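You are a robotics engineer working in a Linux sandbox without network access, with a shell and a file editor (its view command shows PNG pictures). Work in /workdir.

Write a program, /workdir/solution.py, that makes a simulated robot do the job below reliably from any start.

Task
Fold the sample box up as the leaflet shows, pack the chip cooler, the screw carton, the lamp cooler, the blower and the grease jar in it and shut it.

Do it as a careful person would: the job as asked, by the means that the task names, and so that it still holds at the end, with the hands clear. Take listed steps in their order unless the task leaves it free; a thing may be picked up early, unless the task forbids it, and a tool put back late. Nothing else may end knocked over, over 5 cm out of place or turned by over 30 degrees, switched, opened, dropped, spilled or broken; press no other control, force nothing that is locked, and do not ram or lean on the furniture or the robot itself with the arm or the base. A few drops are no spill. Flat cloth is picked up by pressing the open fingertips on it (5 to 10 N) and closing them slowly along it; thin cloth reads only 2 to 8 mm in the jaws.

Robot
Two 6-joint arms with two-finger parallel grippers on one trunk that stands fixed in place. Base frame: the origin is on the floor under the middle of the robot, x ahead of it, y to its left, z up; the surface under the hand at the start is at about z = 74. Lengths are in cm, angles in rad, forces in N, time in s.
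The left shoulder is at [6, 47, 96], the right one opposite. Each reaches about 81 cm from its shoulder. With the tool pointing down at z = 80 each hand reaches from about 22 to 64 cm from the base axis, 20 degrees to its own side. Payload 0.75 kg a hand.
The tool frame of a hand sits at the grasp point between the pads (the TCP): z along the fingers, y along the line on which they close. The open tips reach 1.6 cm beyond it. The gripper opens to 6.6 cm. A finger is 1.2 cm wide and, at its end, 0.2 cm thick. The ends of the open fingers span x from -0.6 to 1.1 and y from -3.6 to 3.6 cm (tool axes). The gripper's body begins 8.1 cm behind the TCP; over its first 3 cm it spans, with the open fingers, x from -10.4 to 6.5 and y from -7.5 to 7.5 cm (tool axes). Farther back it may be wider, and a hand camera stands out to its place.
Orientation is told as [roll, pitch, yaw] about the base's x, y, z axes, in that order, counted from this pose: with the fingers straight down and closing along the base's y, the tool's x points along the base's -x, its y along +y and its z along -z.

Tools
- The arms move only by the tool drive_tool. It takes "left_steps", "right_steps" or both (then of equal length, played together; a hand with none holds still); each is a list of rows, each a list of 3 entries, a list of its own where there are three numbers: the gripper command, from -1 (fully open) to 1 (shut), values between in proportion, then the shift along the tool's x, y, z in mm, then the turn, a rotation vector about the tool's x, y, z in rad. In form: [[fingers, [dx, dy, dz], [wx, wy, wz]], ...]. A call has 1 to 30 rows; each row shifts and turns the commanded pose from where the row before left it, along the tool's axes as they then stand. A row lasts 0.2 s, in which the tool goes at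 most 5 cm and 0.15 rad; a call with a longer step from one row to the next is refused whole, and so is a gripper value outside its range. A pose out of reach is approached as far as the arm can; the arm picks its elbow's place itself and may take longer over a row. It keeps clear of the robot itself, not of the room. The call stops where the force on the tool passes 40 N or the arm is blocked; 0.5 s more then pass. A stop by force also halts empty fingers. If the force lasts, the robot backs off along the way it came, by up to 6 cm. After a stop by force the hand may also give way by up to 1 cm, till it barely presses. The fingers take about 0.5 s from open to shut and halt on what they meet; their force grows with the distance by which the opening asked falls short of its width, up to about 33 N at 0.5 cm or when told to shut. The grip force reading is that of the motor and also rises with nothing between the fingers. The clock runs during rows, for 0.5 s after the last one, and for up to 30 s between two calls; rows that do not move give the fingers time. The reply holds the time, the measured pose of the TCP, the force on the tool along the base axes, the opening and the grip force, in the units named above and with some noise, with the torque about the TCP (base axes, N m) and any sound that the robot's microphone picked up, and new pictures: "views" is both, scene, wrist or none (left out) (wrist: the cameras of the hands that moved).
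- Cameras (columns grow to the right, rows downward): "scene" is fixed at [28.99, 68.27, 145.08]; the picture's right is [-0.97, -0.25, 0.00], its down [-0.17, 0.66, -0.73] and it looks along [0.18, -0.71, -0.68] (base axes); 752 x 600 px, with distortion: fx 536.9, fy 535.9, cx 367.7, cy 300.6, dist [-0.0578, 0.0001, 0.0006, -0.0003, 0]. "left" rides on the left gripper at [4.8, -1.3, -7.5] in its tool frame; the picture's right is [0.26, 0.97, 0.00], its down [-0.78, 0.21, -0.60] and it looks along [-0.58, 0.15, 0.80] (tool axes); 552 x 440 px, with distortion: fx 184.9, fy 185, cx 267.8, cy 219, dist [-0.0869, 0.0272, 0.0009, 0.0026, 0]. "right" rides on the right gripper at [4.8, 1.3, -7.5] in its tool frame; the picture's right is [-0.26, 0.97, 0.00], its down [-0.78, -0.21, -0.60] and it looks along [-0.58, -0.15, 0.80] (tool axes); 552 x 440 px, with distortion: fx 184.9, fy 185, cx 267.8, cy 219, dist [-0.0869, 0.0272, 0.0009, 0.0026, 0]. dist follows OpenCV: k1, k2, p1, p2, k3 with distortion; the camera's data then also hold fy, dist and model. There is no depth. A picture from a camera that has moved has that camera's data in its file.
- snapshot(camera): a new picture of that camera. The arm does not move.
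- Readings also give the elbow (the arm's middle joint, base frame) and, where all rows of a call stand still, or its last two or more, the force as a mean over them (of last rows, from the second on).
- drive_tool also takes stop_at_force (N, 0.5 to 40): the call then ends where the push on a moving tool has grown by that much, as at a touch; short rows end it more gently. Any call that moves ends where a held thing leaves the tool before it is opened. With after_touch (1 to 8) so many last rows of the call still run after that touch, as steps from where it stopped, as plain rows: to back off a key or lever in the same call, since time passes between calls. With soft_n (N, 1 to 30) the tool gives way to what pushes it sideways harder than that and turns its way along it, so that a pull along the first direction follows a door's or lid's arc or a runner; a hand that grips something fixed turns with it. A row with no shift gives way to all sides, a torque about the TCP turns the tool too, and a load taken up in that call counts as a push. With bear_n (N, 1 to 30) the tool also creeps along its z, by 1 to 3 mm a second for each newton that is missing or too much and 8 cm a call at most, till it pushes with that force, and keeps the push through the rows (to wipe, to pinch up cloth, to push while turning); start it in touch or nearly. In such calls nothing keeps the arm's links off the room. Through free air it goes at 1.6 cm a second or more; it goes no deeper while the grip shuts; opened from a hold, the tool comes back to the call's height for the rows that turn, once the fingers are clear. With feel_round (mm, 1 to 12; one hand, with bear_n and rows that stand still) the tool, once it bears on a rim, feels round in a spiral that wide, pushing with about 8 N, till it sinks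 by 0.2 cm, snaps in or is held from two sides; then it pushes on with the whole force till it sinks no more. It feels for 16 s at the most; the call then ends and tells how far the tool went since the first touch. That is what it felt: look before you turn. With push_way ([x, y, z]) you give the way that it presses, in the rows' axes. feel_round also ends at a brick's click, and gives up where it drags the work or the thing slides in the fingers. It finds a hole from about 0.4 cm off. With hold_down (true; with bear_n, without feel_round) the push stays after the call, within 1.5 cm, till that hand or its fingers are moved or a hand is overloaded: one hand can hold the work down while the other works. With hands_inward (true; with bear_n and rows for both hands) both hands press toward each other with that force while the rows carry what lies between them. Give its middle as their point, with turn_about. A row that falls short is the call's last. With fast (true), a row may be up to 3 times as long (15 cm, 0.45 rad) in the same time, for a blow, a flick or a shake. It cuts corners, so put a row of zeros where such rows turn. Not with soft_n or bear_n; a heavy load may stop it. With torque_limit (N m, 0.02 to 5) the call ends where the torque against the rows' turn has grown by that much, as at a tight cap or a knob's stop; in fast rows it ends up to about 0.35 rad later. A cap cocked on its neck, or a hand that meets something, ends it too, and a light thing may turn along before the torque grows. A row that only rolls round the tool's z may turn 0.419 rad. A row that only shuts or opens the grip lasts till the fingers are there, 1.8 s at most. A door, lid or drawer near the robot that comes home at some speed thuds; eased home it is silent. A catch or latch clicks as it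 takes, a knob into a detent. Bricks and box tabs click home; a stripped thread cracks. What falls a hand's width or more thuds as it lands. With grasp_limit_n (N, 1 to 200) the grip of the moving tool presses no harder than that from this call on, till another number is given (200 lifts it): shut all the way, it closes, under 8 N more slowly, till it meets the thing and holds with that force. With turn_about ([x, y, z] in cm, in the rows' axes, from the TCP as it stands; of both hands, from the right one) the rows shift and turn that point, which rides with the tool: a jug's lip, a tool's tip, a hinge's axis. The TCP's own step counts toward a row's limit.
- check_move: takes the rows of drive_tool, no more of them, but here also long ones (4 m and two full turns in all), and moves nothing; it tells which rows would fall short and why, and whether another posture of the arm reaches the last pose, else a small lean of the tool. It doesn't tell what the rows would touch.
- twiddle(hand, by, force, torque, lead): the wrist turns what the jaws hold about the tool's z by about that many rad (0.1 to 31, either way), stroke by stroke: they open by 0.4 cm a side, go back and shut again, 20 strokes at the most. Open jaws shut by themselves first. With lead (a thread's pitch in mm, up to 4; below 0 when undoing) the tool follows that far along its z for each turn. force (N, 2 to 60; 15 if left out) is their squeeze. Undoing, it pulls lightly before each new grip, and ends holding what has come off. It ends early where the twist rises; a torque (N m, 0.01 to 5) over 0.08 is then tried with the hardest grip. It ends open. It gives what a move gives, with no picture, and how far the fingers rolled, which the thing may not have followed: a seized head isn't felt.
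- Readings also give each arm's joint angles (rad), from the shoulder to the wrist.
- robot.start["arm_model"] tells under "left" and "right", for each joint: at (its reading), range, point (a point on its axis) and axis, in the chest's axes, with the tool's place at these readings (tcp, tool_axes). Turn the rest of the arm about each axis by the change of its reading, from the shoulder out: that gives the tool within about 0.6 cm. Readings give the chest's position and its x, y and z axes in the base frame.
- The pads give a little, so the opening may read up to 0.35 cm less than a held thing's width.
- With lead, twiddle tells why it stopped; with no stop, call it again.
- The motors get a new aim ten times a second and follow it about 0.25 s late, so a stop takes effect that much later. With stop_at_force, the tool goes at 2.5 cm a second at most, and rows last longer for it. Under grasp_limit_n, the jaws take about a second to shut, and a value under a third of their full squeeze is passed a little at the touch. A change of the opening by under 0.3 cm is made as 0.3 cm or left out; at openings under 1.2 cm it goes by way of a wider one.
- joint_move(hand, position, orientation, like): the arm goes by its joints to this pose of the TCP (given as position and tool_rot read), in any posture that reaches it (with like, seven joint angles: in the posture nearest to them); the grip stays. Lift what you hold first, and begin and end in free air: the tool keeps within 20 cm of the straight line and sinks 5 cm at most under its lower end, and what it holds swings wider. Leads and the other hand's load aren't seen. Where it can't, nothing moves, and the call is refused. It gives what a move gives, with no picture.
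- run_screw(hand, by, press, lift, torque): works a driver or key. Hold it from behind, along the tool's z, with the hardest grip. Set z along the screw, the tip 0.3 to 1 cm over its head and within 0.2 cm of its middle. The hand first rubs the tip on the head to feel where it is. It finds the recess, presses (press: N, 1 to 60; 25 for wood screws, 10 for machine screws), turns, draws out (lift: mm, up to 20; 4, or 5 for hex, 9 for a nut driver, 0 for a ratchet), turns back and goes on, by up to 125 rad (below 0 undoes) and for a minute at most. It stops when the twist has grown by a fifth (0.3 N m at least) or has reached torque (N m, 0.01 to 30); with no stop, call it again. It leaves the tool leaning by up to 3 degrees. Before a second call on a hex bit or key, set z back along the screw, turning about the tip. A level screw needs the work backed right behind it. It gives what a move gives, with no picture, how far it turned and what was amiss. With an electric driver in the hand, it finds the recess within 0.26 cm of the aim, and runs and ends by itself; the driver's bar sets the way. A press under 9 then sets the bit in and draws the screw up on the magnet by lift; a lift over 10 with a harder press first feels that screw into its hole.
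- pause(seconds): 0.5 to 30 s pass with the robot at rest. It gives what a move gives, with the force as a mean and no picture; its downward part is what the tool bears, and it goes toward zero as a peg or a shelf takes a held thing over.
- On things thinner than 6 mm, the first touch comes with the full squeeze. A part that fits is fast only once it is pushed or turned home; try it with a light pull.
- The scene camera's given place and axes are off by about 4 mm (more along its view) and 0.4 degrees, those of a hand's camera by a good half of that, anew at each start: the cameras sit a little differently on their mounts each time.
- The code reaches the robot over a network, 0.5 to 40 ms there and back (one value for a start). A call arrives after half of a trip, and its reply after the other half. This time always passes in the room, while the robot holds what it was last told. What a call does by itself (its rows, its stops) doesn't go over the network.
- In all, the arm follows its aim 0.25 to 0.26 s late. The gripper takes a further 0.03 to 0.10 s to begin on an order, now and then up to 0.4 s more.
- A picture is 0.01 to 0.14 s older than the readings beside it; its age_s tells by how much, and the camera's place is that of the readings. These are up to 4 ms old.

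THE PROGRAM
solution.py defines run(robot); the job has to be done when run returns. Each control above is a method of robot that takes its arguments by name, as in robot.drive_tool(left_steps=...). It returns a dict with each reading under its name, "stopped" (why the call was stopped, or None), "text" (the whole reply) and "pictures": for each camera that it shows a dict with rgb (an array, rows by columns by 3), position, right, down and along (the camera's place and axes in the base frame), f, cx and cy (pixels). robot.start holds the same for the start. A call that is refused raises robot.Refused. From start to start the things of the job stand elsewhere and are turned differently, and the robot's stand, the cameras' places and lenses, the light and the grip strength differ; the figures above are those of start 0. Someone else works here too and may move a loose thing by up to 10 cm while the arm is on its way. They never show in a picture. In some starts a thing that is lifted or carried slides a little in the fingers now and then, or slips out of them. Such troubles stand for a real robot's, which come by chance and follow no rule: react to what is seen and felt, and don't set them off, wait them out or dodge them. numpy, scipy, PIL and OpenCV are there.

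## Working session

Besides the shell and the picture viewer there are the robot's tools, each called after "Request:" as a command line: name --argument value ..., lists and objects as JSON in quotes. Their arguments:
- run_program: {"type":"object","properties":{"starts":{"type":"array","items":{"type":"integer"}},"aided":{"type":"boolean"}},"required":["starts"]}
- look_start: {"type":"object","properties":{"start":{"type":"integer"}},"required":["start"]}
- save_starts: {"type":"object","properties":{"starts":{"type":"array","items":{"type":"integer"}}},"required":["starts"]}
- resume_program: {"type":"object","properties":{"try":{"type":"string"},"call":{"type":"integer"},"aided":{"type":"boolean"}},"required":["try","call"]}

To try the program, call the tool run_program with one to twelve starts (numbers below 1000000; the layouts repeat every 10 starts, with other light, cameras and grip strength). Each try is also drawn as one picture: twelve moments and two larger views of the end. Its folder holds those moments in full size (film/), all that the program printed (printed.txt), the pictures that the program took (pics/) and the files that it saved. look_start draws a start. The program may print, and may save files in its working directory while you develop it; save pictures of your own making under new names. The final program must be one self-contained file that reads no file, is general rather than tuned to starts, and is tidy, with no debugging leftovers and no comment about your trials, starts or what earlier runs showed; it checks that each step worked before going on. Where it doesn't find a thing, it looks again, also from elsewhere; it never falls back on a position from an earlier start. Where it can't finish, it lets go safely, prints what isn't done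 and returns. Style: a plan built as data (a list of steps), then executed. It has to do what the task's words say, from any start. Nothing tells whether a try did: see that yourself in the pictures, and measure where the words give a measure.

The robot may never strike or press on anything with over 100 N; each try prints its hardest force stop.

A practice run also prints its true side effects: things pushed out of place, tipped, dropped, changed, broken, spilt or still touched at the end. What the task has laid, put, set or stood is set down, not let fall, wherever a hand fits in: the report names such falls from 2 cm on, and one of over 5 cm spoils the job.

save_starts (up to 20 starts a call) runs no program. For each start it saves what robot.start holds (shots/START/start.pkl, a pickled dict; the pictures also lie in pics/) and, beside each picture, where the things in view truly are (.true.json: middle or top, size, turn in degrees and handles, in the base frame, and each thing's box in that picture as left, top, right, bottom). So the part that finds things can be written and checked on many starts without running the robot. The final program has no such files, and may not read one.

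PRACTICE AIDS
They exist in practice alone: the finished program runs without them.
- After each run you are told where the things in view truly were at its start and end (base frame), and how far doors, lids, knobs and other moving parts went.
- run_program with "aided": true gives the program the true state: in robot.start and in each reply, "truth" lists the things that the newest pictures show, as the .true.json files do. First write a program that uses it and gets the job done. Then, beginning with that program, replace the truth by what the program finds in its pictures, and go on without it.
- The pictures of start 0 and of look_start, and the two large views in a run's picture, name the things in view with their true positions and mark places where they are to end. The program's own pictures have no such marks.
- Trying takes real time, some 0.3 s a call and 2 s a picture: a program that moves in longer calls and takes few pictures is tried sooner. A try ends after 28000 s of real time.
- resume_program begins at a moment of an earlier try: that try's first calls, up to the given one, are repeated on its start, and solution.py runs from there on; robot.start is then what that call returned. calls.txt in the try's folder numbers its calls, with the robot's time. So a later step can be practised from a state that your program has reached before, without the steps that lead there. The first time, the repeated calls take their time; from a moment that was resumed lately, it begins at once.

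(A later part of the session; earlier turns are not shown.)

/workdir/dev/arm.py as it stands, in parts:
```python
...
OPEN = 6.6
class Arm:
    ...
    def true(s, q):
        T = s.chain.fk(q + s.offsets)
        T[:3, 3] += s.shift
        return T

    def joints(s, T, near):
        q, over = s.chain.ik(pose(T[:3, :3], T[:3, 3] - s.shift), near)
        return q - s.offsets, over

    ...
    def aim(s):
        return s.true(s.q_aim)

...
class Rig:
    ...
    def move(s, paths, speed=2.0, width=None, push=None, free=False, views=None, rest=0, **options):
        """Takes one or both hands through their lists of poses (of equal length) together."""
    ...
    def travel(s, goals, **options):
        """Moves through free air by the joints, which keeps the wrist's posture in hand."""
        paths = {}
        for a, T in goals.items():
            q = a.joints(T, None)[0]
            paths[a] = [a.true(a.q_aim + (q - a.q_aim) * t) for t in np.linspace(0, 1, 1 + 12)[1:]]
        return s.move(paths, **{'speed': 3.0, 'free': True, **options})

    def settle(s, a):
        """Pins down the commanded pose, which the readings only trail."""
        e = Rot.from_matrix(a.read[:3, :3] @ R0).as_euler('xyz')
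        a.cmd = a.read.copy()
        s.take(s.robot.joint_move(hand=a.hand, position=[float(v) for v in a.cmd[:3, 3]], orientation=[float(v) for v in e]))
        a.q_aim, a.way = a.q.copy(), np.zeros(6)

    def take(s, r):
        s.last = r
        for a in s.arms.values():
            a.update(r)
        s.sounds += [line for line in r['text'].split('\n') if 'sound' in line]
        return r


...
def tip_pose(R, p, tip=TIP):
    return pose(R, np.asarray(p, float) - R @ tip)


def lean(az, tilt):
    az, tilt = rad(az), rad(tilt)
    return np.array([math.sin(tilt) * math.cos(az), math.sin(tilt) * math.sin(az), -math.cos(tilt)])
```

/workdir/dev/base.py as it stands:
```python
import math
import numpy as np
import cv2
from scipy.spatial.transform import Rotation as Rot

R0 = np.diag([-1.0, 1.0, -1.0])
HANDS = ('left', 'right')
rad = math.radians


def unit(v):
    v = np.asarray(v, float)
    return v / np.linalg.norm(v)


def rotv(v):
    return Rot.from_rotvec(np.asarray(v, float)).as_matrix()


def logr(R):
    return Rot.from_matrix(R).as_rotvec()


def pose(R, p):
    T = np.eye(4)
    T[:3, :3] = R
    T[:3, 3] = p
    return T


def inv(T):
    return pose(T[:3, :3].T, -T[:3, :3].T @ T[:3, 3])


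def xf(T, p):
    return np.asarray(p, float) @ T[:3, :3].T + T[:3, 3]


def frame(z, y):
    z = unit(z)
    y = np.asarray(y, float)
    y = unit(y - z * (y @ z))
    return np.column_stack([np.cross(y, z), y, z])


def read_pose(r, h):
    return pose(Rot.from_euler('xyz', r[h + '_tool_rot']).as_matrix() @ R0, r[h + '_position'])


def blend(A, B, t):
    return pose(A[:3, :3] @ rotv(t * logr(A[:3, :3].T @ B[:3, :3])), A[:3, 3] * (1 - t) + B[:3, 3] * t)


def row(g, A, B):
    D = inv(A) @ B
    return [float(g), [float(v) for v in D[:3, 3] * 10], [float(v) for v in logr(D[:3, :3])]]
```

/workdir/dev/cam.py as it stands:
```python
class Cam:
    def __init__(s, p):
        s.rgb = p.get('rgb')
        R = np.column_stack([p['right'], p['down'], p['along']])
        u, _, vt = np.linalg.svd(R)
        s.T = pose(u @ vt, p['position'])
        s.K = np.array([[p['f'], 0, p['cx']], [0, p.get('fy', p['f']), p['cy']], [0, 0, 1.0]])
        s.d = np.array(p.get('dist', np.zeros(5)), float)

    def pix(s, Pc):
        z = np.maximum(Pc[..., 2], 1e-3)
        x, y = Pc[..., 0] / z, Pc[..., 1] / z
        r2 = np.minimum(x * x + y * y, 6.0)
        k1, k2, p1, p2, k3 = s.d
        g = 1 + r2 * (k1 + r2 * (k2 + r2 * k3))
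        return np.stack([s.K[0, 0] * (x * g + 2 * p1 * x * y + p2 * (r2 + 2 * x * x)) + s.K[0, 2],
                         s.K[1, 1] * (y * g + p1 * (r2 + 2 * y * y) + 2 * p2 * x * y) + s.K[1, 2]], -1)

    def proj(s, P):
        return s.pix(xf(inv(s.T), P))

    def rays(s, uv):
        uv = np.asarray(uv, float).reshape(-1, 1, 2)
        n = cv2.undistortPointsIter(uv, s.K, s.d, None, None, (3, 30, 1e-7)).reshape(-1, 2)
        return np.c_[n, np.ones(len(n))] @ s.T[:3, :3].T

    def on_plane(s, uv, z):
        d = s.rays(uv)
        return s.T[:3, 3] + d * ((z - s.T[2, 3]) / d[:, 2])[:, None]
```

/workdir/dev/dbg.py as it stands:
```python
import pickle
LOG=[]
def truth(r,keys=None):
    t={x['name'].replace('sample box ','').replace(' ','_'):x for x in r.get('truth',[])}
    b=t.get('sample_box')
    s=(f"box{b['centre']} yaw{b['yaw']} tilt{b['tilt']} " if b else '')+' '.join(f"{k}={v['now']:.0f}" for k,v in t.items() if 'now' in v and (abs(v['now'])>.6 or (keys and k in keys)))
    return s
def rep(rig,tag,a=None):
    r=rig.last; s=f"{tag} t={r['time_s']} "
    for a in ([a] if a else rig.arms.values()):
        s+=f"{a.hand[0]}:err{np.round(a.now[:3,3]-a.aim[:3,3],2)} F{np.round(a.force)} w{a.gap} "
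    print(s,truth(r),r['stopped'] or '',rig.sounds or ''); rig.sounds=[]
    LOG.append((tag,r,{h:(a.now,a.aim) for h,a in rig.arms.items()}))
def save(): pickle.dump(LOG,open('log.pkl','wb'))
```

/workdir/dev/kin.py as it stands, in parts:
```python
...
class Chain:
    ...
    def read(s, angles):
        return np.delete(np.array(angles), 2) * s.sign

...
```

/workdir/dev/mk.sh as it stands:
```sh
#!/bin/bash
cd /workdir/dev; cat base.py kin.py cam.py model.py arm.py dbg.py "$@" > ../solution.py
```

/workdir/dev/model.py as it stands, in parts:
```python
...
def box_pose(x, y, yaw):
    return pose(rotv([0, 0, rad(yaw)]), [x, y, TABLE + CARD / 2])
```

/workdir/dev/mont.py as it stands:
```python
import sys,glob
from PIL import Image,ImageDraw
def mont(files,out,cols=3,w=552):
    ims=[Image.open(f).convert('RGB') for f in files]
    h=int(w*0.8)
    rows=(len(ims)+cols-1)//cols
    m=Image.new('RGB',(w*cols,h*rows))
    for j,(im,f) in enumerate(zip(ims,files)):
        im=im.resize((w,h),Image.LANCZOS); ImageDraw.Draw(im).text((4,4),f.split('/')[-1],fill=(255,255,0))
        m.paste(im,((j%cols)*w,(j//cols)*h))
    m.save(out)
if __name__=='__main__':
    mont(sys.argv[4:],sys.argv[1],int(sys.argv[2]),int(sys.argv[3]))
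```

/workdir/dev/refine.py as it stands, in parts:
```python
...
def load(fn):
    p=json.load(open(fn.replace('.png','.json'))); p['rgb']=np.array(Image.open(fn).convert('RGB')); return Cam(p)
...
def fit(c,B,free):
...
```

Request:
run_program --starts '[0]' --aided true

```text
start 0: the program ran to its end; ended at 55 s after 25 calls; force stops 0; side effects: sample box is still touched; picture: runs/014_start0/film.png
truly, at the start (base frame, cm): sample box middle [41.3, 3.5, 74.1], turned 4.0 degrees; chip cooler middle [34.8, -24.4, 75.2], turned -83.0 degrees; sample box inside top [41.3, 3.7, 74.3], turned 4.0 degrees; screw carton middle [39.9, -33.1, 75.1], turned -101.0 degrees; lamp cooler middle [47.6, -24.3, 75.2], turned -84.0 degrees; blower middle [55.8, -20.5, 75.0], turned -103.0 degrees; grease jar middle [53.2, -37.1, 75.4], turned -64.0 degrees; sample box left side middle [28.6, 2.6, 74.1], turned to 0.0 degrees (shut 90.0, open 0.0); sample box front wall middle [42.1, -7.7, 74.1], turned to -0.0 degrees (shut 90.0, open 0.0); sample box left front ear middle [29.4, -8.6, 74.1], turned to -0.0 degrees (shut 90.0, open 0.0); sample box back wall middle [40.6, 14.7, 74.1], turned to -0.0 degrees (shut 90.0, open 0.0); sample box left back ear middle [27.9, 13.8, 74.1], turned to 0.0 degrees (shut 90.0, open 0.0); sample box wall top middle [42.3, -10.6, 74.1], turned to -0.0 degrees (shut 90.0, open 0.0); sample box inner wall middle [42.5, -13.4, 74.1], turned to -0.0 degrees (shut 90.0, open 0.0); sample box right side middle [54.0, 4.4, 74.1], turned to 0.0 degrees (shut 90.0, open 0.0); sample box right front ear middle [54.8, -6.9, 74.1], turned to -0.0 degrees (shut 90.0, open 0.0)
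truly, at the end (base frame, cm): sample box middle [41.3, 3.6, 74.1], turned 4.0 degrees; chip cooler middle [34.8, -24.4, 75.2], turned -83.0 degrees; sample box inside top [41.3, 3.7, 74.3], turned 4.0 degrees; screw carton middle [39.9, -33.1, 75.1], turned -101.0 degrees; lamp cooler middle [47.6, -24.3, 75.2], turned -84.0 degrees; blower middle [55.8, -20.5, 75.0], turned -103.0 degrees; grease jar middle [53.2, -37.1, 75.4], turned -64.0 degrees; sample box back wall middle [40.6, 14.8, 74.2], turned to 0.0 degrees (shut 90.0, open 0.0); sample box inner wall middle [42.5, -13.3, 74.2], turned to -0.3 degrees (shut 90.0, open 0.0); sample box wall top middle [42.3, -10.5, 74.2], turned to -0.3 degrees (shut 90.0, open 0.0); sample box left back ear middle [27.9, 13.9, 74.2], turned to 0.0 degrees (shut 90.0, open 0.0); sample box left side middle [28.6, 2.7, 74.2], turned to 0.0 degrees (shut 90.0, open 0.0); sample box right back ear middle [53.2, 15.6, 74.2], turned to 0.0 degrees (shut 90.0, open 0.0); sample box right side middle [54.0, 4.4, 74.2], turned to 0.0 degrees (shut 90.0, open 0.0); sample box front wall middle [42.1, -7.6, 74.2], turned to 0.4 degrees (shut 90.0, open 0.0); sample box lid middle [39.8, 25.4, 74.2], turned to -0.0 degrees (shut 90.0, open 0.0)
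truly, parts that move: sample box left side turns from 90 (shut) to 0 (open) degrees: 0 at the start, 0 to 0 on the way, 0 at the end; sample box front wall turns from 90 (shut) to 0 (open) degrees: -0 at the start, -0 to 11.2 on the way, 0.4 at the end; sample box left front ear turns from 90 (shut) to 0 (open) degrees: -0 at the start, -0 to -0 on the way, 0 at the end; sample box back wall turns from 90 (shut) to 0 (open) degrees: -0 at the start, -0 to -0 on the way, 0 at the end; sample box left back ear turns from 90 (shut) to 0 (open) degrees: 0 at the start, 0 to 0 on the way, 0 at the end; sample box wall top turns from 90 (shut) to 0 (open) degrees: -0 at the start, -0.3 to 10.1 on the way, -0.3 at the end; sample box inner wall turns from 90 (shut) to 0 (open) degrees: -0 at the start, -0.3 to 9.3 on the way, -0.3 at the end; sample box right side turns from 90 (shut) to 0 (open) degrees: 0 at the start, 0 to 0 on the way, 0 at the end
hold t=9.4 l:err[0.15 0.02 0.19] F[ 0. -1. 10.] w0.0  box[41.3, 3.5, 74.1] yaw4.0 tilt0   
over t=11.1 r:err[-0.07  0.05  0.08] F[4. 2. 4.] w6.6  box[41.3, 3.5, 74.1] yaw4.0 tilt0   
[-0.73879057  0.63016879  1.87846892 -1.31668705  0.23591087  1.69006978] [ 0.5108195   0.61390341  1.77637425  0.93633934  0.69611903 -0.28709625]
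down t=12.7 r:err[-0.08  0.15  0.19] F[-10.  -8.   8.] w6.6  box[41.3, 3.5, 74.1] yaw4.0 tilt0   
in t=13.8 r:err[ 0.27 -0.34  0.21] F[-11. -11.  10.] w6.6  box[41.3, 3.5, 74.1] yaw4.0 tilt0   
push t=14.5 r:err[ 0.28 -0.1   0.19] F[ -9. -20.  11.] w6.6  box[41.3, 3.5, 74.1] yaw4.0 tilt0   
a3 t=15.4 r:err[ 0.32 -0.15 -0.19] F[  5. -12. -10.] w6.6  box[41.3, 3.5, 74.1] yaw4.0 tilt0 front_wall=1  
a6 t=16.1 r:err[ 0.3  -0.11 -0.16] F[  4. -11.  -8.] w6.6  box[41.3, 3.5, 74.1] yaw4.0 tilt0 inner_wall=3 wall_top=3 front_wall=1  
a10 t=17.1 r:err[ 0.28 -0.01  0.05] F[  3. -10.  -6.] w6.6  box[41.3, 3.5, 74.1] yaw4.0 tilt0 inner_wall=8 wall_top=8 front_wall=2  
a15 t=18.0 r:err[0.27 0.08 0.22] F[  2. -10.  -6.] w6.6  box[41.3, 3.6, 74.1] yaw4.0 tilt0 inner_wall=9 wall_top=10 front_wall=6  
a20 t=18.9 r:err[0.21 0.12 0.31] F[ 2. -8. -7.] w6.6  box[41.3, 3.6, 74.1] yaw4.0 tilt0 inner_wall=9 wall_top=10 front_wall=11  
a30 t=20.2 r:err[-0.81  0.93  0.12] F[ 0. -0. -7.] w6.6  box[41.3, 3.6, 74.1] yaw4.0 tilt0   
a40 t=21.5 r:err[-0.05 -0.14 -0.11] F[-12.  -8.   1.] w6.6  box[41.3, 3.6, 74.1] yaw4.0 tilt0   
a50 t=22.8 r:err[-0.04 -0.13 -0.07] F[-13.  -9.   2.] w6.6  box[41.3, 3.6, 74.1] yaw4.0 tilt0   
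a60 t=23.9 r:err[-0.07 -0.08  0.01] F[-11. -11.   2.] w6.6  box[41.3, 3.6, 74.1] yaw4.0 tilt0   
a70 t=25.1 r:err[ 0.1 -0.1 -0. ] F[-12. -11.   3.] w6.6  box[41.3, 3.6, 74.1] yaw4.0 tilt0   
a80 t=26.2 r:err[ 0.02 -0.11 -0.1 ] F[-11. -11.   4.] w6.6  box[41.3, 3.6, 74.1] yaw4.0 tilt0   
a90 t=27.3 r:err[ 0.04 -0.06 -0.06] F[-11. -11.   4.] w6.6  box[41.3, 3.6, 74.1] yaw4.0 tilt0   
back t=30.6 r:err[-0.04  0.04  0.11] F[12.  7. -6.] w6.6  box[41.3, 3.6, 74.1] yaw4.0 tilt0   
pause t=34.1 r:err[-0.1  -0.03  0.13] F[ 7.  5. -5.] w6.6  box[41.3, 3.6, 74.1] yaw4.0 tilt0   
pause t=54.6 r:err[-0.15 -0.1   0.38] F[ 3.  1. -4.] w6.6  box[41.3, 3.6, 74.1] yaw4.0 tilt0
```

```bash
cd /workdir/dev; cat > e9.py <<'EOF'
def run(robot):
    rig=Rig(robot); L,R=rig.left,rig.right
    rig.settle(L); rig.settle(R)
    L.shift=np.array([.3,.55,0]); R.shift=np.array([.55,-.25,0.2])
    B=box_pose(41.3,3.5,4); Rb=B[:3,:3]
    E=rotv(np.radians([1.8,1,-3.5]))
    def G(x,z,phi,w,y=5):
        Rt=Rb@rotv([0,-rad(phi),0])@frame(lean(-90,30),[1,0,0])
        T=tip_pose(Rt,xf(B,[x,y,z]),np.array([0.96 if Rt[2,0]<0 else 0.08,-w/2,1.6]))
        T[:3,:3]=E.T@T[:3,:3]
        return T
    print(L.joints(G(9.2,0,0,6.6),None),L.joints(G(9.2,0,45,6.6),None))
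    rig.travel({L:G(9.2,10,-3,6.6)},width=OPEN)
    rig.move({L:G(9.2,1.5,-3,6.6)},free=True,views='wrist'); rep(rig,'over',L)
    for z in (.6,.3,0):
        rig.move({L:G(9.2,z,-3,6.6)},speed=.4); rep(rig,f'z{z}',L)
    rig.move({L:G(9.2,0,-3,6.6)},push={L:[0,0,-18]},views='both'); rep(rig,'press',L)
    rig.move({L:G(9.2,0,-3,6.2)},width=6.2); rep(rig,'w',L);print(rig.last['left_grip_force'])
    rig.move({L:G(9.2,0,-3,5.8)},width=5.8,views='wrist'); rep(rig,'w',L);print(rig.last['left_grip_force'])
    for phi in (2,6,10,15,20,30,40,48):
        rig.move({L:G(9.2,0,phi,5.7)},width=0,speed=.8,grasp_limit_n=6,views='both' if phi in (10,30,48) else None); rep(rig,f'phi{phi}',L);print(rig.last['left_grip_force'])
    rig.move({L:G(9.2,0,48,6.6)},width=6.6); rep(rig,'open',L)
    rig.move({L:G(9.2,10,30,6.6)},push={L:[0,0,0]},views='both'); rep(rig,'up',L)
    rig.take(robot.pause(seconds=10)); rep(rig,'pause',L)
    save()
EOF
./mk.sh e9.py
```

```text
(no output)
```

Request:
run_program --starts '[0]' --aided true

```text
start 0: the program ran to its end; ended at 39 s after 23 calls; force stops 0; side effects: none; picture: runs/015_start0/film.png
truly, at the start (base frame, cm): sample box middle [41.3, 3.5, 74.1], turned 4.0 degrees; chip cooler middle [34.8, -24.4, 75.2], turned -83.0 degrees; sample box inside top [41.3, 3.7, 74.3], turned 4.0 degrees; screw carton middle [39.9, -33.1, 75.1], turned -101.0 degrees; lamp cooler middle [47.6, -24.3, 75.2], turned -84.0 degrees; blower middle [55.8, -20.5, 75.0], turned -103.0 degrees; grease jar middle [53.2, -37.1, 75.4], turned -64.0 degrees; sample box left side middle [28.6, 2.6, 74.1], turned to 0.0 degrees (shut 90.0, open 0.0); sample box front wall middle [42.1, -7.7, 74.1], turned to -0.0 degrees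 (shut 90.0, open 0.0); sample box left front ear middle [29.4, -8.6, 74.1], turned to -0.0 degrees (shut 90.0, open 0.0); sample box back wall middle [40.6, 14.7, 74.1], turned to -0.0 degrees (shut 90.0, open 0.0); sample box left back ear middle [27.9, 13.8, 74.1], turned to 0.0 degrees (shut 90.0, open 0.0); sample box wall top middle [42.3, -10.6, 74.1], turned to -0.0 degrees (shut 90.0, open 0.0); sample box inner wall middle [42.5, -13.4, 74.1], turned to -0.0 degrees (shut 90.0, open 0.0); sample box right side middle [54.0, 4.4, 74.1], turned to 0.0 degrees (shut 90.0, open 0.0); sample box right front ear middle [54.8, -6.9, 74.1], turned to -0.0 degrees (shut 90.0, open 0.0)
truly, at the end (base frame, cm): sample box middle [40.5, 3.4, 74.2], turned 4.0 degrees; chip cooler middle [34.8, -24.4, 75.2], turned -83.0 degrees; sample box inside top [40.5, 3.6, 74.3], turned 4.0 degrees; screw carton middle [39.9, -33.1, 75.1], turned -101.0 degrees; lamp cooler middle [47.6, -24.3, 75.2], turned -84.0 degrees; blower middle [55.8, -20.5, 75.0], turned -103.0 degrees; grease jar middle [53.2, -37.1, 75.4], turned -64.0 degrees; sample box right side middle [53.2, 4.2, 74.2], turned to 0.1 degrees (shut 90.0, open 0.0); sample box right back ear middle [52.5, 15.4, 74.2], turned to 0.2 degrees (shut 90.0, open 0.0); sample box back wall middle [39.8, 14.6, 74.1], turned to -0.0 degrees (shut 90.0, open 0.0); sample box right front ear middle [53.9, -7.0, 74.2], turned to 0.0 degrees (shut 90.0, open 0.0); sample box right lid wing middle [50.8, 26.4, 74.2], turned to 0.0 degrees (shut 90.0, open 0.0); sample box front wall middle [41.2, -7.8, 74.2], turned to 0.1 degrees (shut 90.0, open 0.0); sample box lid middle [39.2, 25.3, 74.1], turned to 0.0 degrees (shut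 90.0, open 0.0); sample box wall top middle [41.4, -10.7, 74.2], turned to 0.0 degrees (shut 90.0, open 0.0); sample box left side middle [27.8, 2.6, 74.2], turned to 0.0 degrees (shut 90.0, open 0.0)
truly, parts that move: sample box left side turns from 90 (shut) to 0 (open) degrees: 0 at the start, 0 to 0 on the way, 0 at the end; sample box front wall turns from 90 (shut) to 0 (open) degrees: -0 at the start, -0 to 0.1 on the way, 0.1 at the end; sample box left front ear turns from 90 (shut) to 0 (open) degrees: -0 at the start, -0 to -0 on the way, -0 at the end; sample box back wall turns from 90 (shut) to 0 (open) degrees: -0 at the start, -0 to 0.1 on the way, -0 at the end; sample box left back ear turns from 90 (shut) to 0 (open) degrees: 0 at the start, 0 to 0 on the way, 0 at the end; sample box wall top turns from 90 (shut) to 0 (open) degrees: -0 at the start, -0 to -0 on the way, 0 at the end; sample box inner wall turns from 90 (shut) to 0 (open) degrees: -0 at the start, -0 to -0 on the way, -0 at the end; sample box right side turns from 90 (shut) to 0 (open) degrees: 0 at the start, 0 to 0.1 on the way, 0.1 at the end
(array([-0.54821358,  0.94476944,  1.17995529, -0.63944438,  0.74237771,
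        1.31532279]), np.float64(-7.184933070311281)) (array([-0.76104268,  0.7648296 ,  1.73343762,  2.63638832,  0.33007879,
       -1.68820791]), np.float64(-17.035173994732183))
over t=8.3 l:err[-0.03  0.02  0.17] F[-17.   9.   5.] w6.6  box[41.3, 3.5, 74.1] yaw4.0 tilt0   
z0.6 t=9.5 l:err[ 0.08 -0.07  0.24] F[-13.   7.   5.] w6.6  box[41.3, 3.5, 74.1] yaw4.0 tilt0   
z0.3 t=10.2 l:err[ 0.07 -0.05  0.14] F[-16.   7.   5.] w6.6  box[41.3, 3.5, 74.1] yaw4.0 tilt0   
z0 t=10.9 l:err[ 0.12 -0.08  0.41] F[-14.   8.   6.] w6.6  box[41.3, 3.5, 74.1] yaw4.0 tilt0   
press t=11.8 l:err[ 0.02 -0.11  0.41] F[  3. -10.  22.] w6.52  box[41.3, 3.5, 74.1] yaw4.0 tilt0   
w t=13.1 l:err[-0.22  0.5   0.51] F[ 16. -17.  13.] w6.16  box[41.3, 3.6, 74.1] yaw4.0 tilt0   
0.1
w t=14.3 l:err[-0.23  0.52  0.48] F[ 15. -15.  14.] w5.76  box[41.3, 3.6, 74.1] yaw4.0 tilt0   
0.1
phi2 t=15.3 l:err[-0.76  0.57  0.39] F[ 6. -8. 17.] w4.48  box[41.3, 3.6, 74.1] yaw4.0 tilt0   
1.3
phi6 t=16.2 l:err[-1.08  0.57  0.29] F[ 0. -2. 21.] w3.64  box[41.3, 3.6, 74.1] yaw4.0 tilt0   
3.7
phi10 t=17.6 l:err[-1.24  0.51  0.17] F[ 1. -0. 19.] w2.64  box[41.3, 3.6, 74.1] yaw4.0 tilt0   
2.6
phi15 t=18.9 l:err[-1.4   0.38 -0.11] F[-1.  0. 14.] w1.2  box[41.4, 3.6, 74.1] yaw4.0 tilt0   
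0.5
phi20 t=19.8 l:err[-1.42  0.36 -0.46] F[ 3. -2. 14.] w0.0  box[41.4, 3.6, 74.1] yaw4.0 tilt0   
25.6
phi30 t=21.0 l:err[-0.79  0.28 -0.8 ] F[ 4. -2.  2.] w0.0  box[41.4, 3.6, 74.1] yaw4.0 tilt0   
25.5
SHORT ["row 2 (row 2: the arm can't take that pose from this posture; short by 0.4 cm and 0.052 rad)"]
phi40 t=22.7 l:err[0. 0. 0.] F[-2.  2.  6.] w0.0  box[41.4, 3.6, 74.1] yaw4.0 tilt0   
26.1
phi48 t=24.2 l:err[-0.53  1.38 -1.3 ] F[ 2.  4. 24.] w0.0  box[41.3, 3.6, 74.1] yaw4.0 tilt0   
25.3
open t=25.4 l:err[0.84 1.48 0.71] F[ 0. 12. 21.] w6.28  box[41.2, 3.5, 74.1] yaw4.0 tilt0   
SHORT ["row 4 (row 4: the arm can't take that pose from this posture; short by 2.4 cm and 0.052 rad)"]
up t=28.0 l:err[0. 0. 0.] F[1. 1. 1.] w6.6  box[40.5, 3.4, 74.2] yaw4.0 tilt0   
pause t=38.5 l:err[-0.12  0.06 -0.38] F[-1.  2.  3.] w6.6  box[40.5, 3.4, 74.2] yaw4.0 tilt0
```

```bash
cd /workdir; ls runs/015_start0/pics | grep png | tr '\n' ' '; python3 dev/mont.py /tmp/m.png 2 752 $(ls runs/015_start0/pics/0*_left.png | sed -n '3,5p') $(ls runs/015_start0/pics/0*_scene.png | sed -n '2p')
```

```text
000_left.png 000_right.png 000_scene.png 005_left.png 009_left.png 009_scene.png 011_left.png 014_left.png 014_scene.png 017_left.png 017_scene.png 020_left.png 020_scene.png 022_left.png 022_scene.png 
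```

View /tmp/m.png

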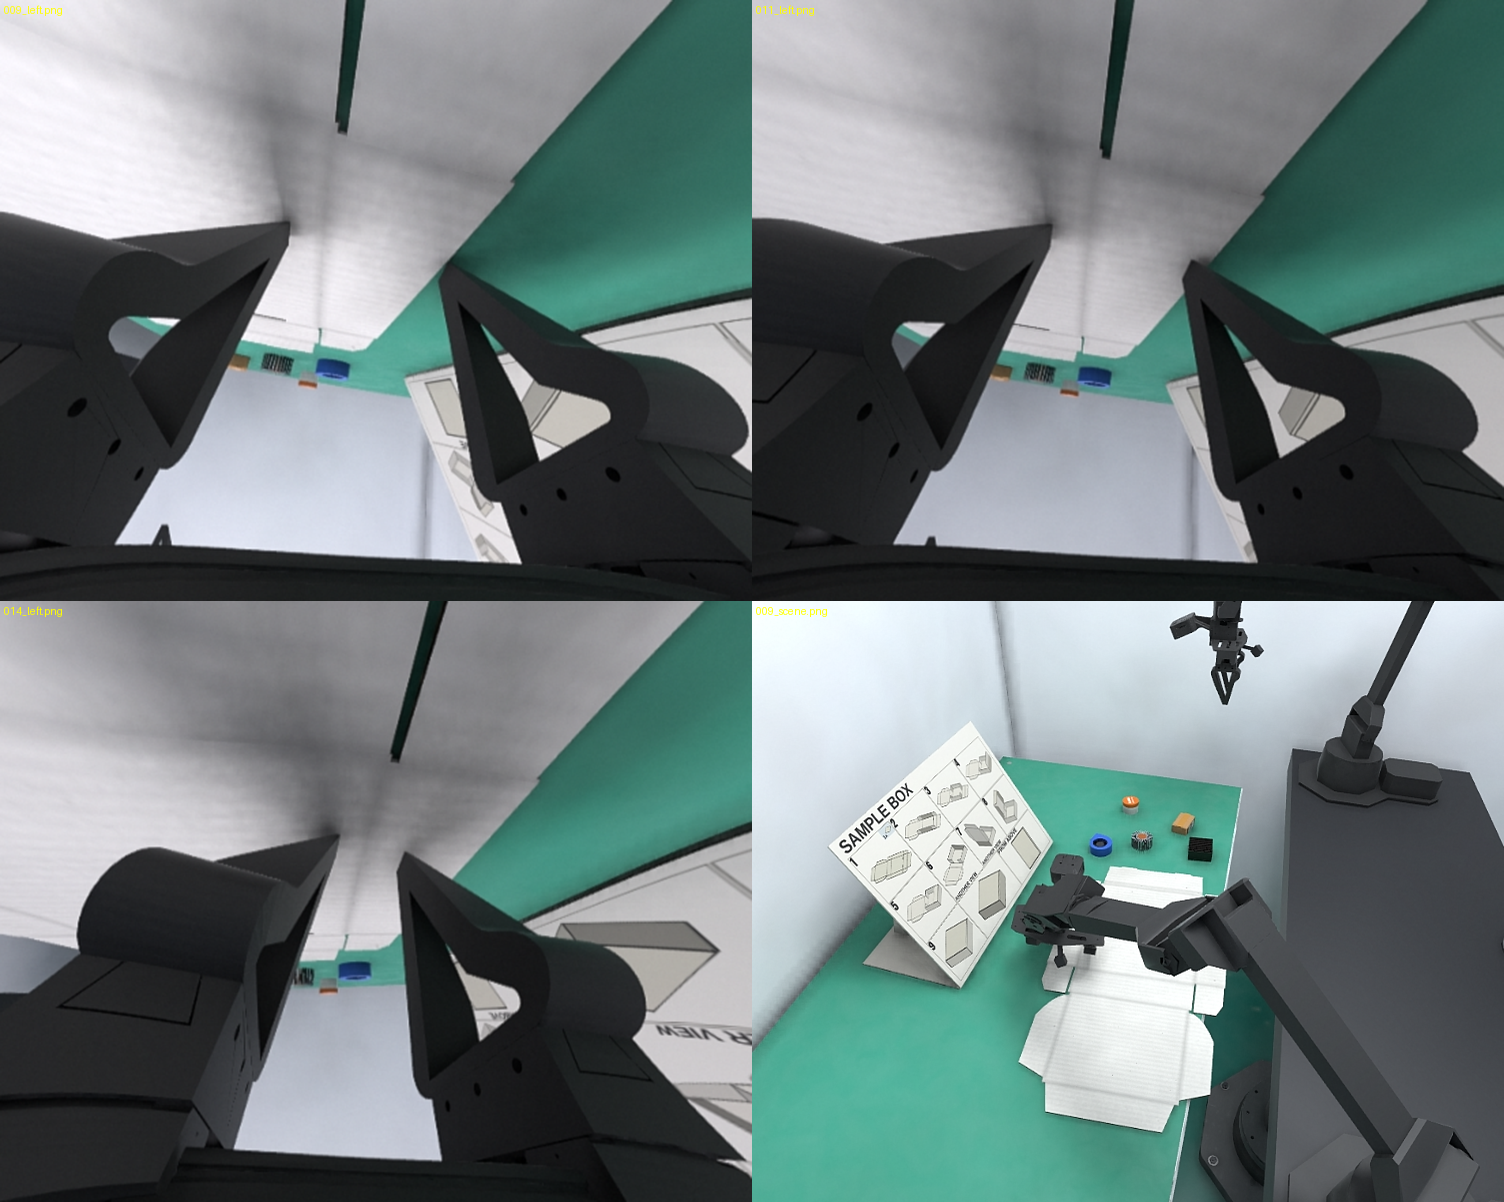

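```bash
cd /workdir/dev; cat > c1.py <<'EOF'
def hand_points(w,side):
    P=[]
    for (x0,x1,y0,y1,z0,z1) in [(-2.5,2,-7.5,7.5,-9.5,-7),(4.4,6.3,-1.4*side-.9,-1.4*side+.9,-8.7,-6.9),(-11.5,-7,-2.3,2.3,-12.5,-8.5),(0,1,-w/2-.2,w/2+.2,1.5,1.6),(-2.4,2.4,-w/2-2.2,w/2+2.2,-7,-4.4)]:
        P+=[(x,y,z) for x in (x0,x1) for y in (y0,y1) for z in (z0,z1)]
    return np.array(P)
def run(robot):
    rig=Rig(robot); L,R=rig.left,rig.right
    rig.settle(L); rig.settle(R)
    b=[t for t in robot.start['truth'] if t['name']=='sample box'][0]
    B=box_pose(*b['centre'][:2],b['yaw'])
    rng=np.random.default_rng(int(b['centre'][0]*10)); out=[]
    park={a:tip_pose(frame(lean(0,0),[0,1,0]),[38,40*a.side,95]) for a in (L,R)}
    rig.travel(park)
    for a in (L,R):
        k=0
        while k<22:
            p=xf(B,[rng.uniform(-14,14),rng.uniform(-8,28) if a is L else rng.uniform(-18,8),rng.uniform(5,12)])
            z=lean(rng.uniform(-180,180),rng.uniform(0,45)); yy=rng.uniform(-180,180)
            T=tip_pose(frame(z,lean(yy,90)),p); q,over=a.joints(T,None)
            H=xf(T,hand_points(6.6,a.side))
            if over>-5 or q[4]<.3 or abs(q[5])>2.7 or abs(q[3])>2.2 or H[:,2].min()<78.5 or H[:,0].max()>62 or H[:,0].min()<23: continue
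            ok=True
            for t in np.linspace(0,1,10):
                H=xf(a.true(a.q_aim+(q-a.q_aim)*t),hand_points(6.6,a.side))
                ok&=H[:,2].min()>78 and H[:,0].max()<63 and H[:,0].min()>22
            if not ok: continue
            r=rig.travel({a:T},width=OPEN if k%4 else 2.0,rest=1)
            pic=robot.snapshot(camera=a.hand)['pictures'][a.hand]
            out.append(dict(hand=a.hand,q=a.q.copy(),way=a.way.copy(),read=a.read.copy(),pic=pic,gap=a.gap,force=a.force,stopped=r['stopped'],aim=a.q_aim.copy())); k+=1
        rig.move({a:pose(a.aim[:3,:3],a.aim[:3,3]+[0,0,5])}); rig.travel({a:park[a]})
    pickle.dump(dict(data=out,box=b,start={k:v for k,v in robot.start.items()},scene=robot.snapshot(camera='scene')['pictures']['scene']),open('cal.pkl','wb'))
EOF
./mk.sh c1.py
```

```text
(no output)
```

Request:
run_program --starts '[0,1,2]' --aided true

```text
start 0: the program ran to its end; ended at 268 s after 107 calls; force stops 0; side effects: none; picture: runs/016_start0/film.png
truly, at the start (base frame, cm): sample box middle [41.3, 3.5, 74.1], turned 4.0 degrees; chip cooler middle [34.8, -24.4, 75.2], turned -83.0 degrees; sample box inside top [41.3, 3.7, 74.3], turned 4.0 degrees; screw carton middle [39.9, -33.1, 75.1], turned -101.0 degrees; lamp cooler middle [47.6, -24.3, 75.2], turned -84.0 degrees; blower middle [55.8, -20.5, 75.0], turned -103.0 degrees; grease jar middle [53.2, -37.1, 75.4], turned -64.0 degrees; sample box left side middle [28.6, 2.6, 74.1], turned to 0.0 degrees (shut 90.0, open 0.0); sample box front wall middle [42.1, -7.7, 74.1], turned to -0.0 degrees (shut 90.0, open 0.0); sample box left front ear middle [29.4, -8.6, 74.1], turned to -0.0 degrees (shut 90.0, open 0.0); sample box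 back wall middle [40.6, 14.7, 74.1], turned to -0.0 degrees (shut 90.0, open 0.0); sample box left back ear middle [27.9, 13.8, 74.1], turned to 0.0 degrees (shut 90.0, open 0.0); sample box wall top middle [42.3, -10.6, 74.1], turned to -0.0 degrees (shut 90.0, open 0.0); sample box inner wall middle [42.5, -13.4, 74.1], turned to -0.0 degrees (shut 90.0, open 0.0); sample box right side middle [54.0, 4.4, 74.1], turned to 0.0 degrees (shut 90.0, open 0.0); sample box right front ear middle [54.8, -6.9, 74.1], turned to -0.0 degrees (shut 90.0, open 0.0)
truly, at the end (base frame, cm): sample box middle [41.3, 3.5, 74.1], turned 4.0 degrees; chip cooler middle [34.8, -24.4, 75.2], turned -83.0 degrees; screw carton middle [39.9, -33.1, 75.1], turned -101.0 degrees; lamp cooler middle [47.6, -24.3, 75.2], turned -84.0 degrees; blower middle [55.8, -20.5, 75.0], turned -103.0 degrees; grease jar middle [53.2, -37.1, 75.4], turned -64.0 degrees; sample box lid flap middle [39.1, 35.6, 74.1], turned to 0.0 degrees (shut 90.0, open 0.0); sample box lid middle [39.8, 25.4, 74.1], turned to 0.0 degrees (shut 90.0, open 0.0); sample box left lid wing middle [28.2, 24.9, 74.1], turned to 0.0 degrees (shut 90.0, open 0.0); sample box right lid wing middle [51.5, 26.5, 74.1], turned to 0.0 degrees (shut 90.0, open 0.0); sample box back wall middle [40.6, 14.7, 74.1], turned to -0.0 degrees (shut 90.0, open 0.0); sample box inner wall middle [42.5, -13.4, 74.1], turned to -0.0 degrees (shut 90.0, open 0.0); sample box left back ear middle [27.9, 13.8, 74.1], turned to 0.0 degrees (shut 90.0, open 0.0); sample box wall top middle [42.3, -10.6, 74.1], turned to -0.0 degrees (shut 90.0, open 0.0); sample box right back ear middle [53.2, 15.5, 74.1], turned to 0.0 degrees (shut 90.0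, open 0.0); sample box front wall middle [42.1, -7.7, 74.1], turned to -0.0 degrees (shut 90.0, open 0.0)
truly, parts that move: sample box left side turns from 90 (shut) to 0 (open) degrees: 0 at the start, 0 to 0 on the way, 0 at the end; sample box front wall turns from 90 (shut) to 0 (open) degrees: -0 at the start, -0 to -0 on the way, -0 at the end; sample box left front ear turns from 90 (shut) to 0 (open) degrees: -0 at the start, -0 to -0 on the way, -0 at the end; sample box back wall turns from 90 (shut) to 0 (open) degrees: -0 at the start, -0 to -0 on the way, -0 at the end; sample box left back ear turns from 90 (shut) to 0 (open) degrees: 0 at the start, 0 to 0 on the way, 0 at the end; sample box wall top turns from 90 (shut) to 0 (open) degrees: -0 at the start, -0 to -0 on the way, -0 at the end; sample box inner wall turns from 90 (shut) to 0 (open) degrees: -0 at the start, -0 to -0 on the way, -0 at the end; sample box right side turns from 90 (shut) to 0 (open) degrees: 0 at the start, 0 to 0 on the way, 0 at the end

start 1: the program ran to its end; ended at 233 s after 101 calls; force stops 0; side effects: none; picture: runs/016_start1/film.png
truly, at the start (base frame, cm): sample box middle [42.0, 3.9, 74.1], turned 13.0 degrees; chip cooler middle [36.5, -21.9, 75.2], turned -65.0 degrees; sample box inside top [42.0, 4.0, 74.3], turned 13.0 degrees; screw carton middle [42.6, -34.2, 75.1], turned -107.0 degrees; lamp cooler middle [46.3, -25.4, 75.2], turned -98.0 degrees; blower middle [60.3, -19.6, 75.0], turned -125.0 degrees; grease jar middle [57.0, -35.9, 75.4], turned -105.0 degrees; sample box left side middle [29.6, 1.0, 74.1], turned to 0.0 degrees (shut 90.0, open 0.0); sample box left back ear middle [27.1, 11.9, 74.1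], turned to 0.0 degrees (shut 90.0, open 0.0); sample box left front ear middle [32.1, -9.9, 74.1], turned to -0.0 degrees (shut 90.0, open 0.0); sample box back wall middle [39.5, 14.8, 74.1], turned to -0.0 degrees (shut 90.0, open 0.0); sample box front wall middle [44.5, -7.1, 74.1], turned to -0.0 degrees (shut 90.0, open 0.0); sample box wall top middle [45.2, -9.9, 74.1], turned to -0.0 degrees (shut 90.0, open 0.0); sample box left lid wing middle [25.6, 23.0, 74.1], turned to 0.0 degrees (shut 90.0, open 0.0); sample box inner wall middle [45.8, -12.6, 74.1], turned to -0.0 degrees (shut 90.0, open 0.0); sample box lid middle [37.1, 25.3, 74.1], turned to -0.0 degrees (shut 90.0, open 0.0)
truly, at the end (base frame, cm): sample box middle [42.0, 3.9, 74.1], turned 13.0 degrees; chip cooler middle [36.5, -21.9, 75.2], turned -65.0 degrees; sample box inside top [42.0, 4.0, 74.3], turned 13.0 degrees; screw carton middle [42.6, -34.2, 75.1], turned -107.0 degrees; lamp cooler middle [46.3, -25.4, 75.2], turned -98.0 degrees; blower middle [60.3, -19.6, 75.0], turned -125.0 degrees; grease jar middle [57.0, -35.9, 75.4], turned -105.0 degrees; sample box lid flap middle [34.8, 35.2, 74.1], turned to 0.0 degrees (shut 90.0, open 0.0); sample box lid middle [37.1, 25.3, 74.1], turned to -0.0 degrees (shut 90.0, open 0.0); sample box right lid wing middle [48.4, 28.2, 74.1], turned to 0.0 degrees (shut 90.0, open 0.0); sample box left lid wing middle [25.6, 23.0, 74.1], turned to 0.0 degrees (shut 90.0, open 0.0); sample box back wall middle [39.5, 14.8, 74.1], turned to -0.0 degrees (shut 90.0, open 0.0); sample box inner wall middle [45.8, -12.6, 74.1], turned to -0.0 degrees (shut 90.0, open 0.0); sample box left front ear middle [32.1, -9.9, 74.1], turned to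 -0.0 degrees (shut 90.0, open 0.0); sample box wall top middle [45.2, -9.9, 74.1], turned to -0.0 degrees (shut 90.0, open 0.0); sample box left back ear middle [27.1, 11.9, 74.1], turned to 0.0 degrees (shut 90.0, open 0.0)
truly, parts that move: sample box left side turns from 90 (shut) to 0 (open) degrees: 0 at the start, 0 to 0 on the way, 0 at the end; sample box left back ear turns from 90 (shut) to 0 (open) degrees: 0 at the start, 0 to 0 on the way, 0 at the end; sample box left front ear turns from 90 (shut) to 0 (open) degrees: -0 at the start, -0 to -0 on the way, -0 at the end; sample box back wall turns from 90 (shut) to 0 (open) degrees: -0 at the start, -0 to -0 on the way, -0 at the end; sample box front wall turns from 90 (shut) to 0 (open) degrees: -0 at the start, -0 to -0 on the way, -0 at the end; sample box wall top turns from 90 (shut) to 0 (open) degrees: -0 at the start, -0 to -0 on the way, -0 at the end; sample box left lid wing turns from 90 (shut) to 0 (open) degrees: 0 at the start, 0 to 0 on the way, 0 at the end; sample box inner wall turns from 90 (shut) to 0 (open) degrees: -0 at the start, -0 to -0 on the way, -0 at the end

start 2: the program ran to its end; ended at 246 s after 106 calls; force stops 0; side effects: none; picture: runs/016_start2/film.png
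truly, at the start (base frame, cm): sample box middle [45.5, 3.9, 74.1], turned 0.0 degrees; chip cooler middle [34.9, -27.6, 75.2], turned -71.0 degrees; sample box inside top [45.5, 4.0, 74.3], turned 0.0 degrees; screw carton middle [46.1, -31.2, 75.1], turned -122.0 degrees; lamp cooler middle [48.9, -22.2, 75.2], turned -76.0 degrees; blower middle [59.6, -18.5, 75.0], turned -126.0 degrees; grease jar middle [57.7, -33.8, 75.4], turned -109.0 degrees; sample box left side middle [32.8, 3.9, 74.1], turned to 0.0 degrees (shut 90.0, open 0.0); sample box left back ear middle [32.9, 15.1, 74.1], turned to 0.0 degrees (shut 90.0, open 0.0); sample box left front ear middle [32.8, -7.4, 74.1], turned to -0.0 degrees (shut 90.0, open 0.0); sample box back wall middle [45.6, 15.1, 74.1], turned to -0.0 degrees (shut 90.0, open 0.0); sample box front wall middle [45.5, -7.4, 74.1], turned to -0.0 degrees (shut 90.0, open 0.0); sample box wall top middle [45.5, -10.3, 74.1], turned to -0.0 degrees (shut 90.0, open 0.0); sample box inner wall middle [45.5, -13.1, 74.1], turned to -0.0 degrees (shut 90.0, open 0.0); sample box left lid wing middle [33.9, 26.1, 74.1], turned to 0.0 degrees (shut 90.0, open 0.0); sample box right side middle [58.2, 3.8, 74.1], turned to 0.0 degrees (shut 90.0, open 0.0)
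truly, at the end (base frame, cm): sample box middle [45.5, 3.9, 74.1], turned 0.0 degrees; chip cooler middle [34.9, -27.6, 75.2], turned -71.0 degrees; sample box inside top [45.5, 4.0, 74.3], turned 0.0 degrees; screw carton middle [46.1, -31.2, 75.1], turned -122.0 degrees; lamp cooler middle [48.9, -22.2, 75.2], turned -76.0 degrees; blower middle [59.6, -18.5, 75.0], turned -126.0 degrees; grease jar middle [57.7, -33.8, 75.4], turned -109.0 degrees; sample box lid flap middle [45.6, 36.0, 74.1], turned to 0.0 degrees (shut 90.0, open 0.0); sample box left lid wing middle [33.9, 26.1, 74.1], turned to 0.0 degrees (shut 90.0, open 0.0); sample box lid middle [45.6, 25.8, 74.1], turned to 0.0 degrees (shut 90.0, open 0.0); sample box right lid wing middle [57.3, 26.1, 74.1], turned to 0.0 degrees (shut 90.0, open 0.0); sample box left back ear middle [32.9, 15.1, 74.1], turned to 0.0 degrees (shut 90.0, open 0.0); sample box back wall middle [45.6, 15.1, 74.1], turned to -0.0 degrees (shut 90.0, open 0.0); sample box inner wall middle [45.5, -13.1, 74.1], turned to -0.0 degrees (shut 90.0, open 0.0); sample box wall top middle [45.5, -10.3, 74.1], turned to -0.0 degrees (shut 90.0, open 0.0); sample box right back ear middle [58.3, 15.0, 74.1], turned to 0.0 degrees (shut 90.0, open 0.0)
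truly, parts that move: sample box left side turns from 90 (shut) to 0 (open) degrees: 0 at the start, 0 to 0 on the way, 0 at the end; sample box left back ear turns from 90 (shut) to 0 (open) degrees: 0 at the start, 0 to 0 on the way, 0 at the end; sample box left front ear turns from 90 (shut) to 0 (open) degrees: -0 at the start, -0 to -0 on the way, -0 at the end; sample box back wall turns from 90 (shut) to 0 (open) degrees: -0 at the start, -0 to -0 on the way, -0 at the end; sample box front wall turns from 90 (shut) to 0 (open) degrees: -0 at the start, -0 to -0 on the way, -0 at the end; sample box wall top turns from 90 (shut) to 0 (open) degrees: -0 at the start, -0 to -0 on the way, -0 at the end; sample box inner wall turns from 90 (shut) to 0 (open) degrees: -0 at the start, -0 to -0 on the way, -0 at the end; sample box left lid wing turns from 90 (shut) to 0 (open) degrees: 0 at the start, 0 to 0 on the way, 0 at the end
```

```bash
cd /workdir/dev; cat > an7.py <<'EOF'
exec(open('refine.py').read().split("if __name__")[0]); exec(open('kin.py').read())
res={}
for s in range(3):
    D=pickle.load(open(f'../runs/016_start{s}/cal.pkl','rb')); b=D['box']; B=box_pose(*b['centre'][:2],b['yaw'])
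    out=[]
    for d in D['data']:
        c=Cam(d['pic']); T0,n,e=fit(c,B,6); 
        M=inv(d['read'])@T0; Tt=c.T@inv(M)
        out.append(dict(hand=d['hand'],q=d['q'],way=d['way'],read=d['read'],true=Tt,n=n,e=e,M=M,force=d['force']))
        if s==0: print(d['hand'][0],n,round(e,2),np.round(Tt[:3,3]-d['read'][:3,3],2),np.round(np.degrees(logr(Tt[:3,:3]@d['read'][:3,:3].T)),1),np.round(d['q'],1))
    res[s]=dict(out=out,start={k:v for k,v in D['start'].items() if k!='pictures'},B=B)
pickle.dump(res,open('/tmp/calfit.pkl','wb'))
EOF
python3 an7.py
```

```text
l 86 0.12 [0.16 0.49 0.24] [-1.  -0.4 -3.9] [-0.8  0.7  1.5 -0.9  1.1  0.1]
l 174 0.2 [0.25 0.63 0.25] [ 1.4  2.5 -3.3] [-0.7  0.4  1.9  0.1  1.   1. ]
l 101 0.16 [0.25 0.66 0.17] [ 2.3  1.9 -3.5] [-0.6  0.4  1.6  0.1  1.1 -2.6]
l 131 0.13 [0.34 0.7  0.15] [ 2.5  1.2 -3.6] [-0.8  0.4  1.7  0.   1.  -2.2]
l 117 0.16 [0.29 0.68 0.29] [ 2.3  2.1 -2.7] [-0.8  0.8  1.2  0.3  1.3  0.6]
l 143 0.09 [0.32 0.61 0.33] [ 1.3  2.1 -3.1] [-0.8  0.8  1.   0.1  1.5  0.2]
l 85 0.08 [ 0.03  0.63 -0.23] [ 1.5  0.4 -4.3] [-0.9  0.5  1.7 -0.4  0.6  1.4]
l 154 0.18 [0.28 0.65 0.29] [ 1.7  2.1 -3. ] [-0.8  0.8  1.1  0.1  1.4  0.7]
l 73 0.13 [0.16 0.55 0.12] [ 2.   1.2 -3.2] [-0.7  0.6  1.4  0.1  1.1 -0.3]
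l 89 0.15 [0.58 0.47 0.59] [ 0.1  2.6 -2.8] [-0.7  0.8  1.3 -0.1  1.7  0. ]
l 105 0.11 [0.15 0.78 0.04] [ 2.2  1.6 -3.6] [-0.8  0.5  1.5 -0.   1.   1.8]
l 103 0.09 [ 0.16  0.44 -0.17] [ 3.7  0.5 -2.3] [-0.6  0.3  1.9  0.4  0.5 -0.8]
l 71 0.13 [0.19 0.8  0.15] [ 1.8  0.9 -4. ] [-0.7  0.8  1.3 -0.2  1.1 -2.4]
l 51 0.07 [0.32 0.61 0.34] [ 3.1  1.1 -2.3] [-0.8  0.6  1.6  0.6  1.  -1. ]
l 95 0.09 [ 0.48  0.9  -0.08] [ 3.9 -0.1 -1.7] [-0.8  0.6  1.6  0.7  0.5  0.4]
l 132 0.16 [0.54 0.71 0.33] [ 3.2  0.9 -2.7] [-1.   0.7  1.3  0.4  1.3 -1.6]
l 67 0.06 [0.57 0.65 0.2 ] [ 2.2  2.  -2.8] [-0.8  0.7  1.2  0.2  1.5 -1. ]
l 85 0.14 [0.04 0.43 0.25] [ 1.9  1.7 -3.9] [-0.4  0.5  1.6 -0.   1.  -2.6]
l 96 0.07 [ 0.02  0.34 -0.19] [ 1.8  0.1 -4. ] [-0.8  0.4  1.9 -0.5  0.3 -0.5]
l 67 0.09 [-0.02  0.61  0.09] [-0.4  0.7 -4.6] [-0.6  0.6  1.5 -0.7  1.1  2.6]
l 53 0.18 [0.26 0.72 0.29] [-0.2  1.3 -4.1] [-0.8  0.7  1.3 -0.5  1.4  1.1]
l 87 0.08 [0.64 0.71 0.18] [ 4.2  0.4 -1.6] [-0.7  0.2  2.2  0.8  0.5 -2. ]
r 147 0.21 [ 0.24 -0.08 -0.11] [-0.6  1.1 -0.4] [ 0.9  0.6  1.4 -0.2  0.8 -0.6]
r 135 0.06 [0.42 0.16 0.22] [0.5 1.3 0. ] [ 0.7  0.4  1.8  0.8  0.9 -1.4]
r 68 0.11 [-0.01 -0.28 -0.1 ] [-0.9  1.3 -0.2] [ 1.   0.8  1.1 -0.   1.2 -1.9]
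r 105 0.11 [ 0.53 -0.5  -0.02] [-0.3  1.1 -0.1] [ 0.9  0.7  1.2 -0.1  1.3  1.2]
r 133 0.08 [ 0.73 -0.45 -0.03] [-0.8  1.3 -0.7] [ 1.1  0.6  1.6 -0.6  0.9  0.4]
r 114 0.08 [ 0.78 -0.97  0.05] [-0.9  0.2 -1. ] [ 1.1  0.5  1.8 -1.1  0.8  2.3]
r 99 0.11 [-0.14 -0.43 -0.06] [-1.   1.2 -0.2] [ 0.9  0.6  1.3 -0.1  1.2 -2.6]
r 59 0.06 [ 0.01  0.1  -0.07] [ 0.2 -0.8  0.2] [ 0.7  0.8  1.2  0.5  0.5 -1. ]
r 92 0.12 [ 0.22 -0.69 -0.2 ] [-0.6  1.  -0.1] [0.9 0.7 1.3 0.2 1.  2.4]
r 146 0.12 [ 0.63 -0.4  -0.02] [ 0.4  1.  -0.3] [0.7 0.5 1.8 0.7 0.7 0.6]
r 136 0.09 [ 0.01 -0.08 -0.04] [-0.3  1.2 -0.1] [ 0.7  0.3  2.   0.7  0.4 -2.5]
r 122 0.15 [ 0.63 -0.4   0.  ] [-0.3  1.3 -0.3] [ 0.9  0.6  1.5 -0.1  1.   0.6]
r 80 0.1 [ 0.03 -0.79 -0.22] [-1.6  0.9 -0.8] [ 1.   0.8  1.3 -0.6  1.2 -2.6]
r 100 0.09 [ 0.58 -0.69  0.03] [-0.9  1.  -0.4] [ 1.1  0.7  1.3 -0.5  1.4  1.7]
r 148 0.17 [0.42 0.02 0.3 ] [ 0.5  0.8 -0.1] [ 0.6  0.6  1.5  0.7  0.8 -0.9]
r 152 0.1 [ 0.56 -0.36  0.03] [ 0.2  1.1 -0.1] [0.8 0.7 1.2 0.5 1.4 1.1]
r 54 0.16 [ 0.6  -0.26  0.07] [-1.   1.5 -0.1] [0.8 0.8 1.1 0.  1.6 1.1]
r 167 0.16 [ 0.41 -0.16 -0.11] [-0.1  1.4 -0.1] [ 0.8  0.7  1.4 -0.   0.9 -0.5]
r 70 0.08 [ 0.62 -0.43 -0.04] [-0.1  1.4 -0.2] [ 0.8  0.8  1.1 -0.1  1.1  0.8]
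r 151 0.13 [ 0.5  -0.18 -0.2 ] [-0.7  1.8 -0.6] [ 1.   0.9  1.  -0.5  1.6 -0.3]
r 84 0.1 [ 0.31 -0.87 -0.16] [-1.2  0.8 -0.5] [ 1.1  0.7  1.3 -0.3  1.1  2.6]
r 148 0.1 [ 0.72 -0.3  -0.07] [-0.5  1.4 -0.3] [ 1.   0.7  1.2 -0.2  1.1  0.5]
```

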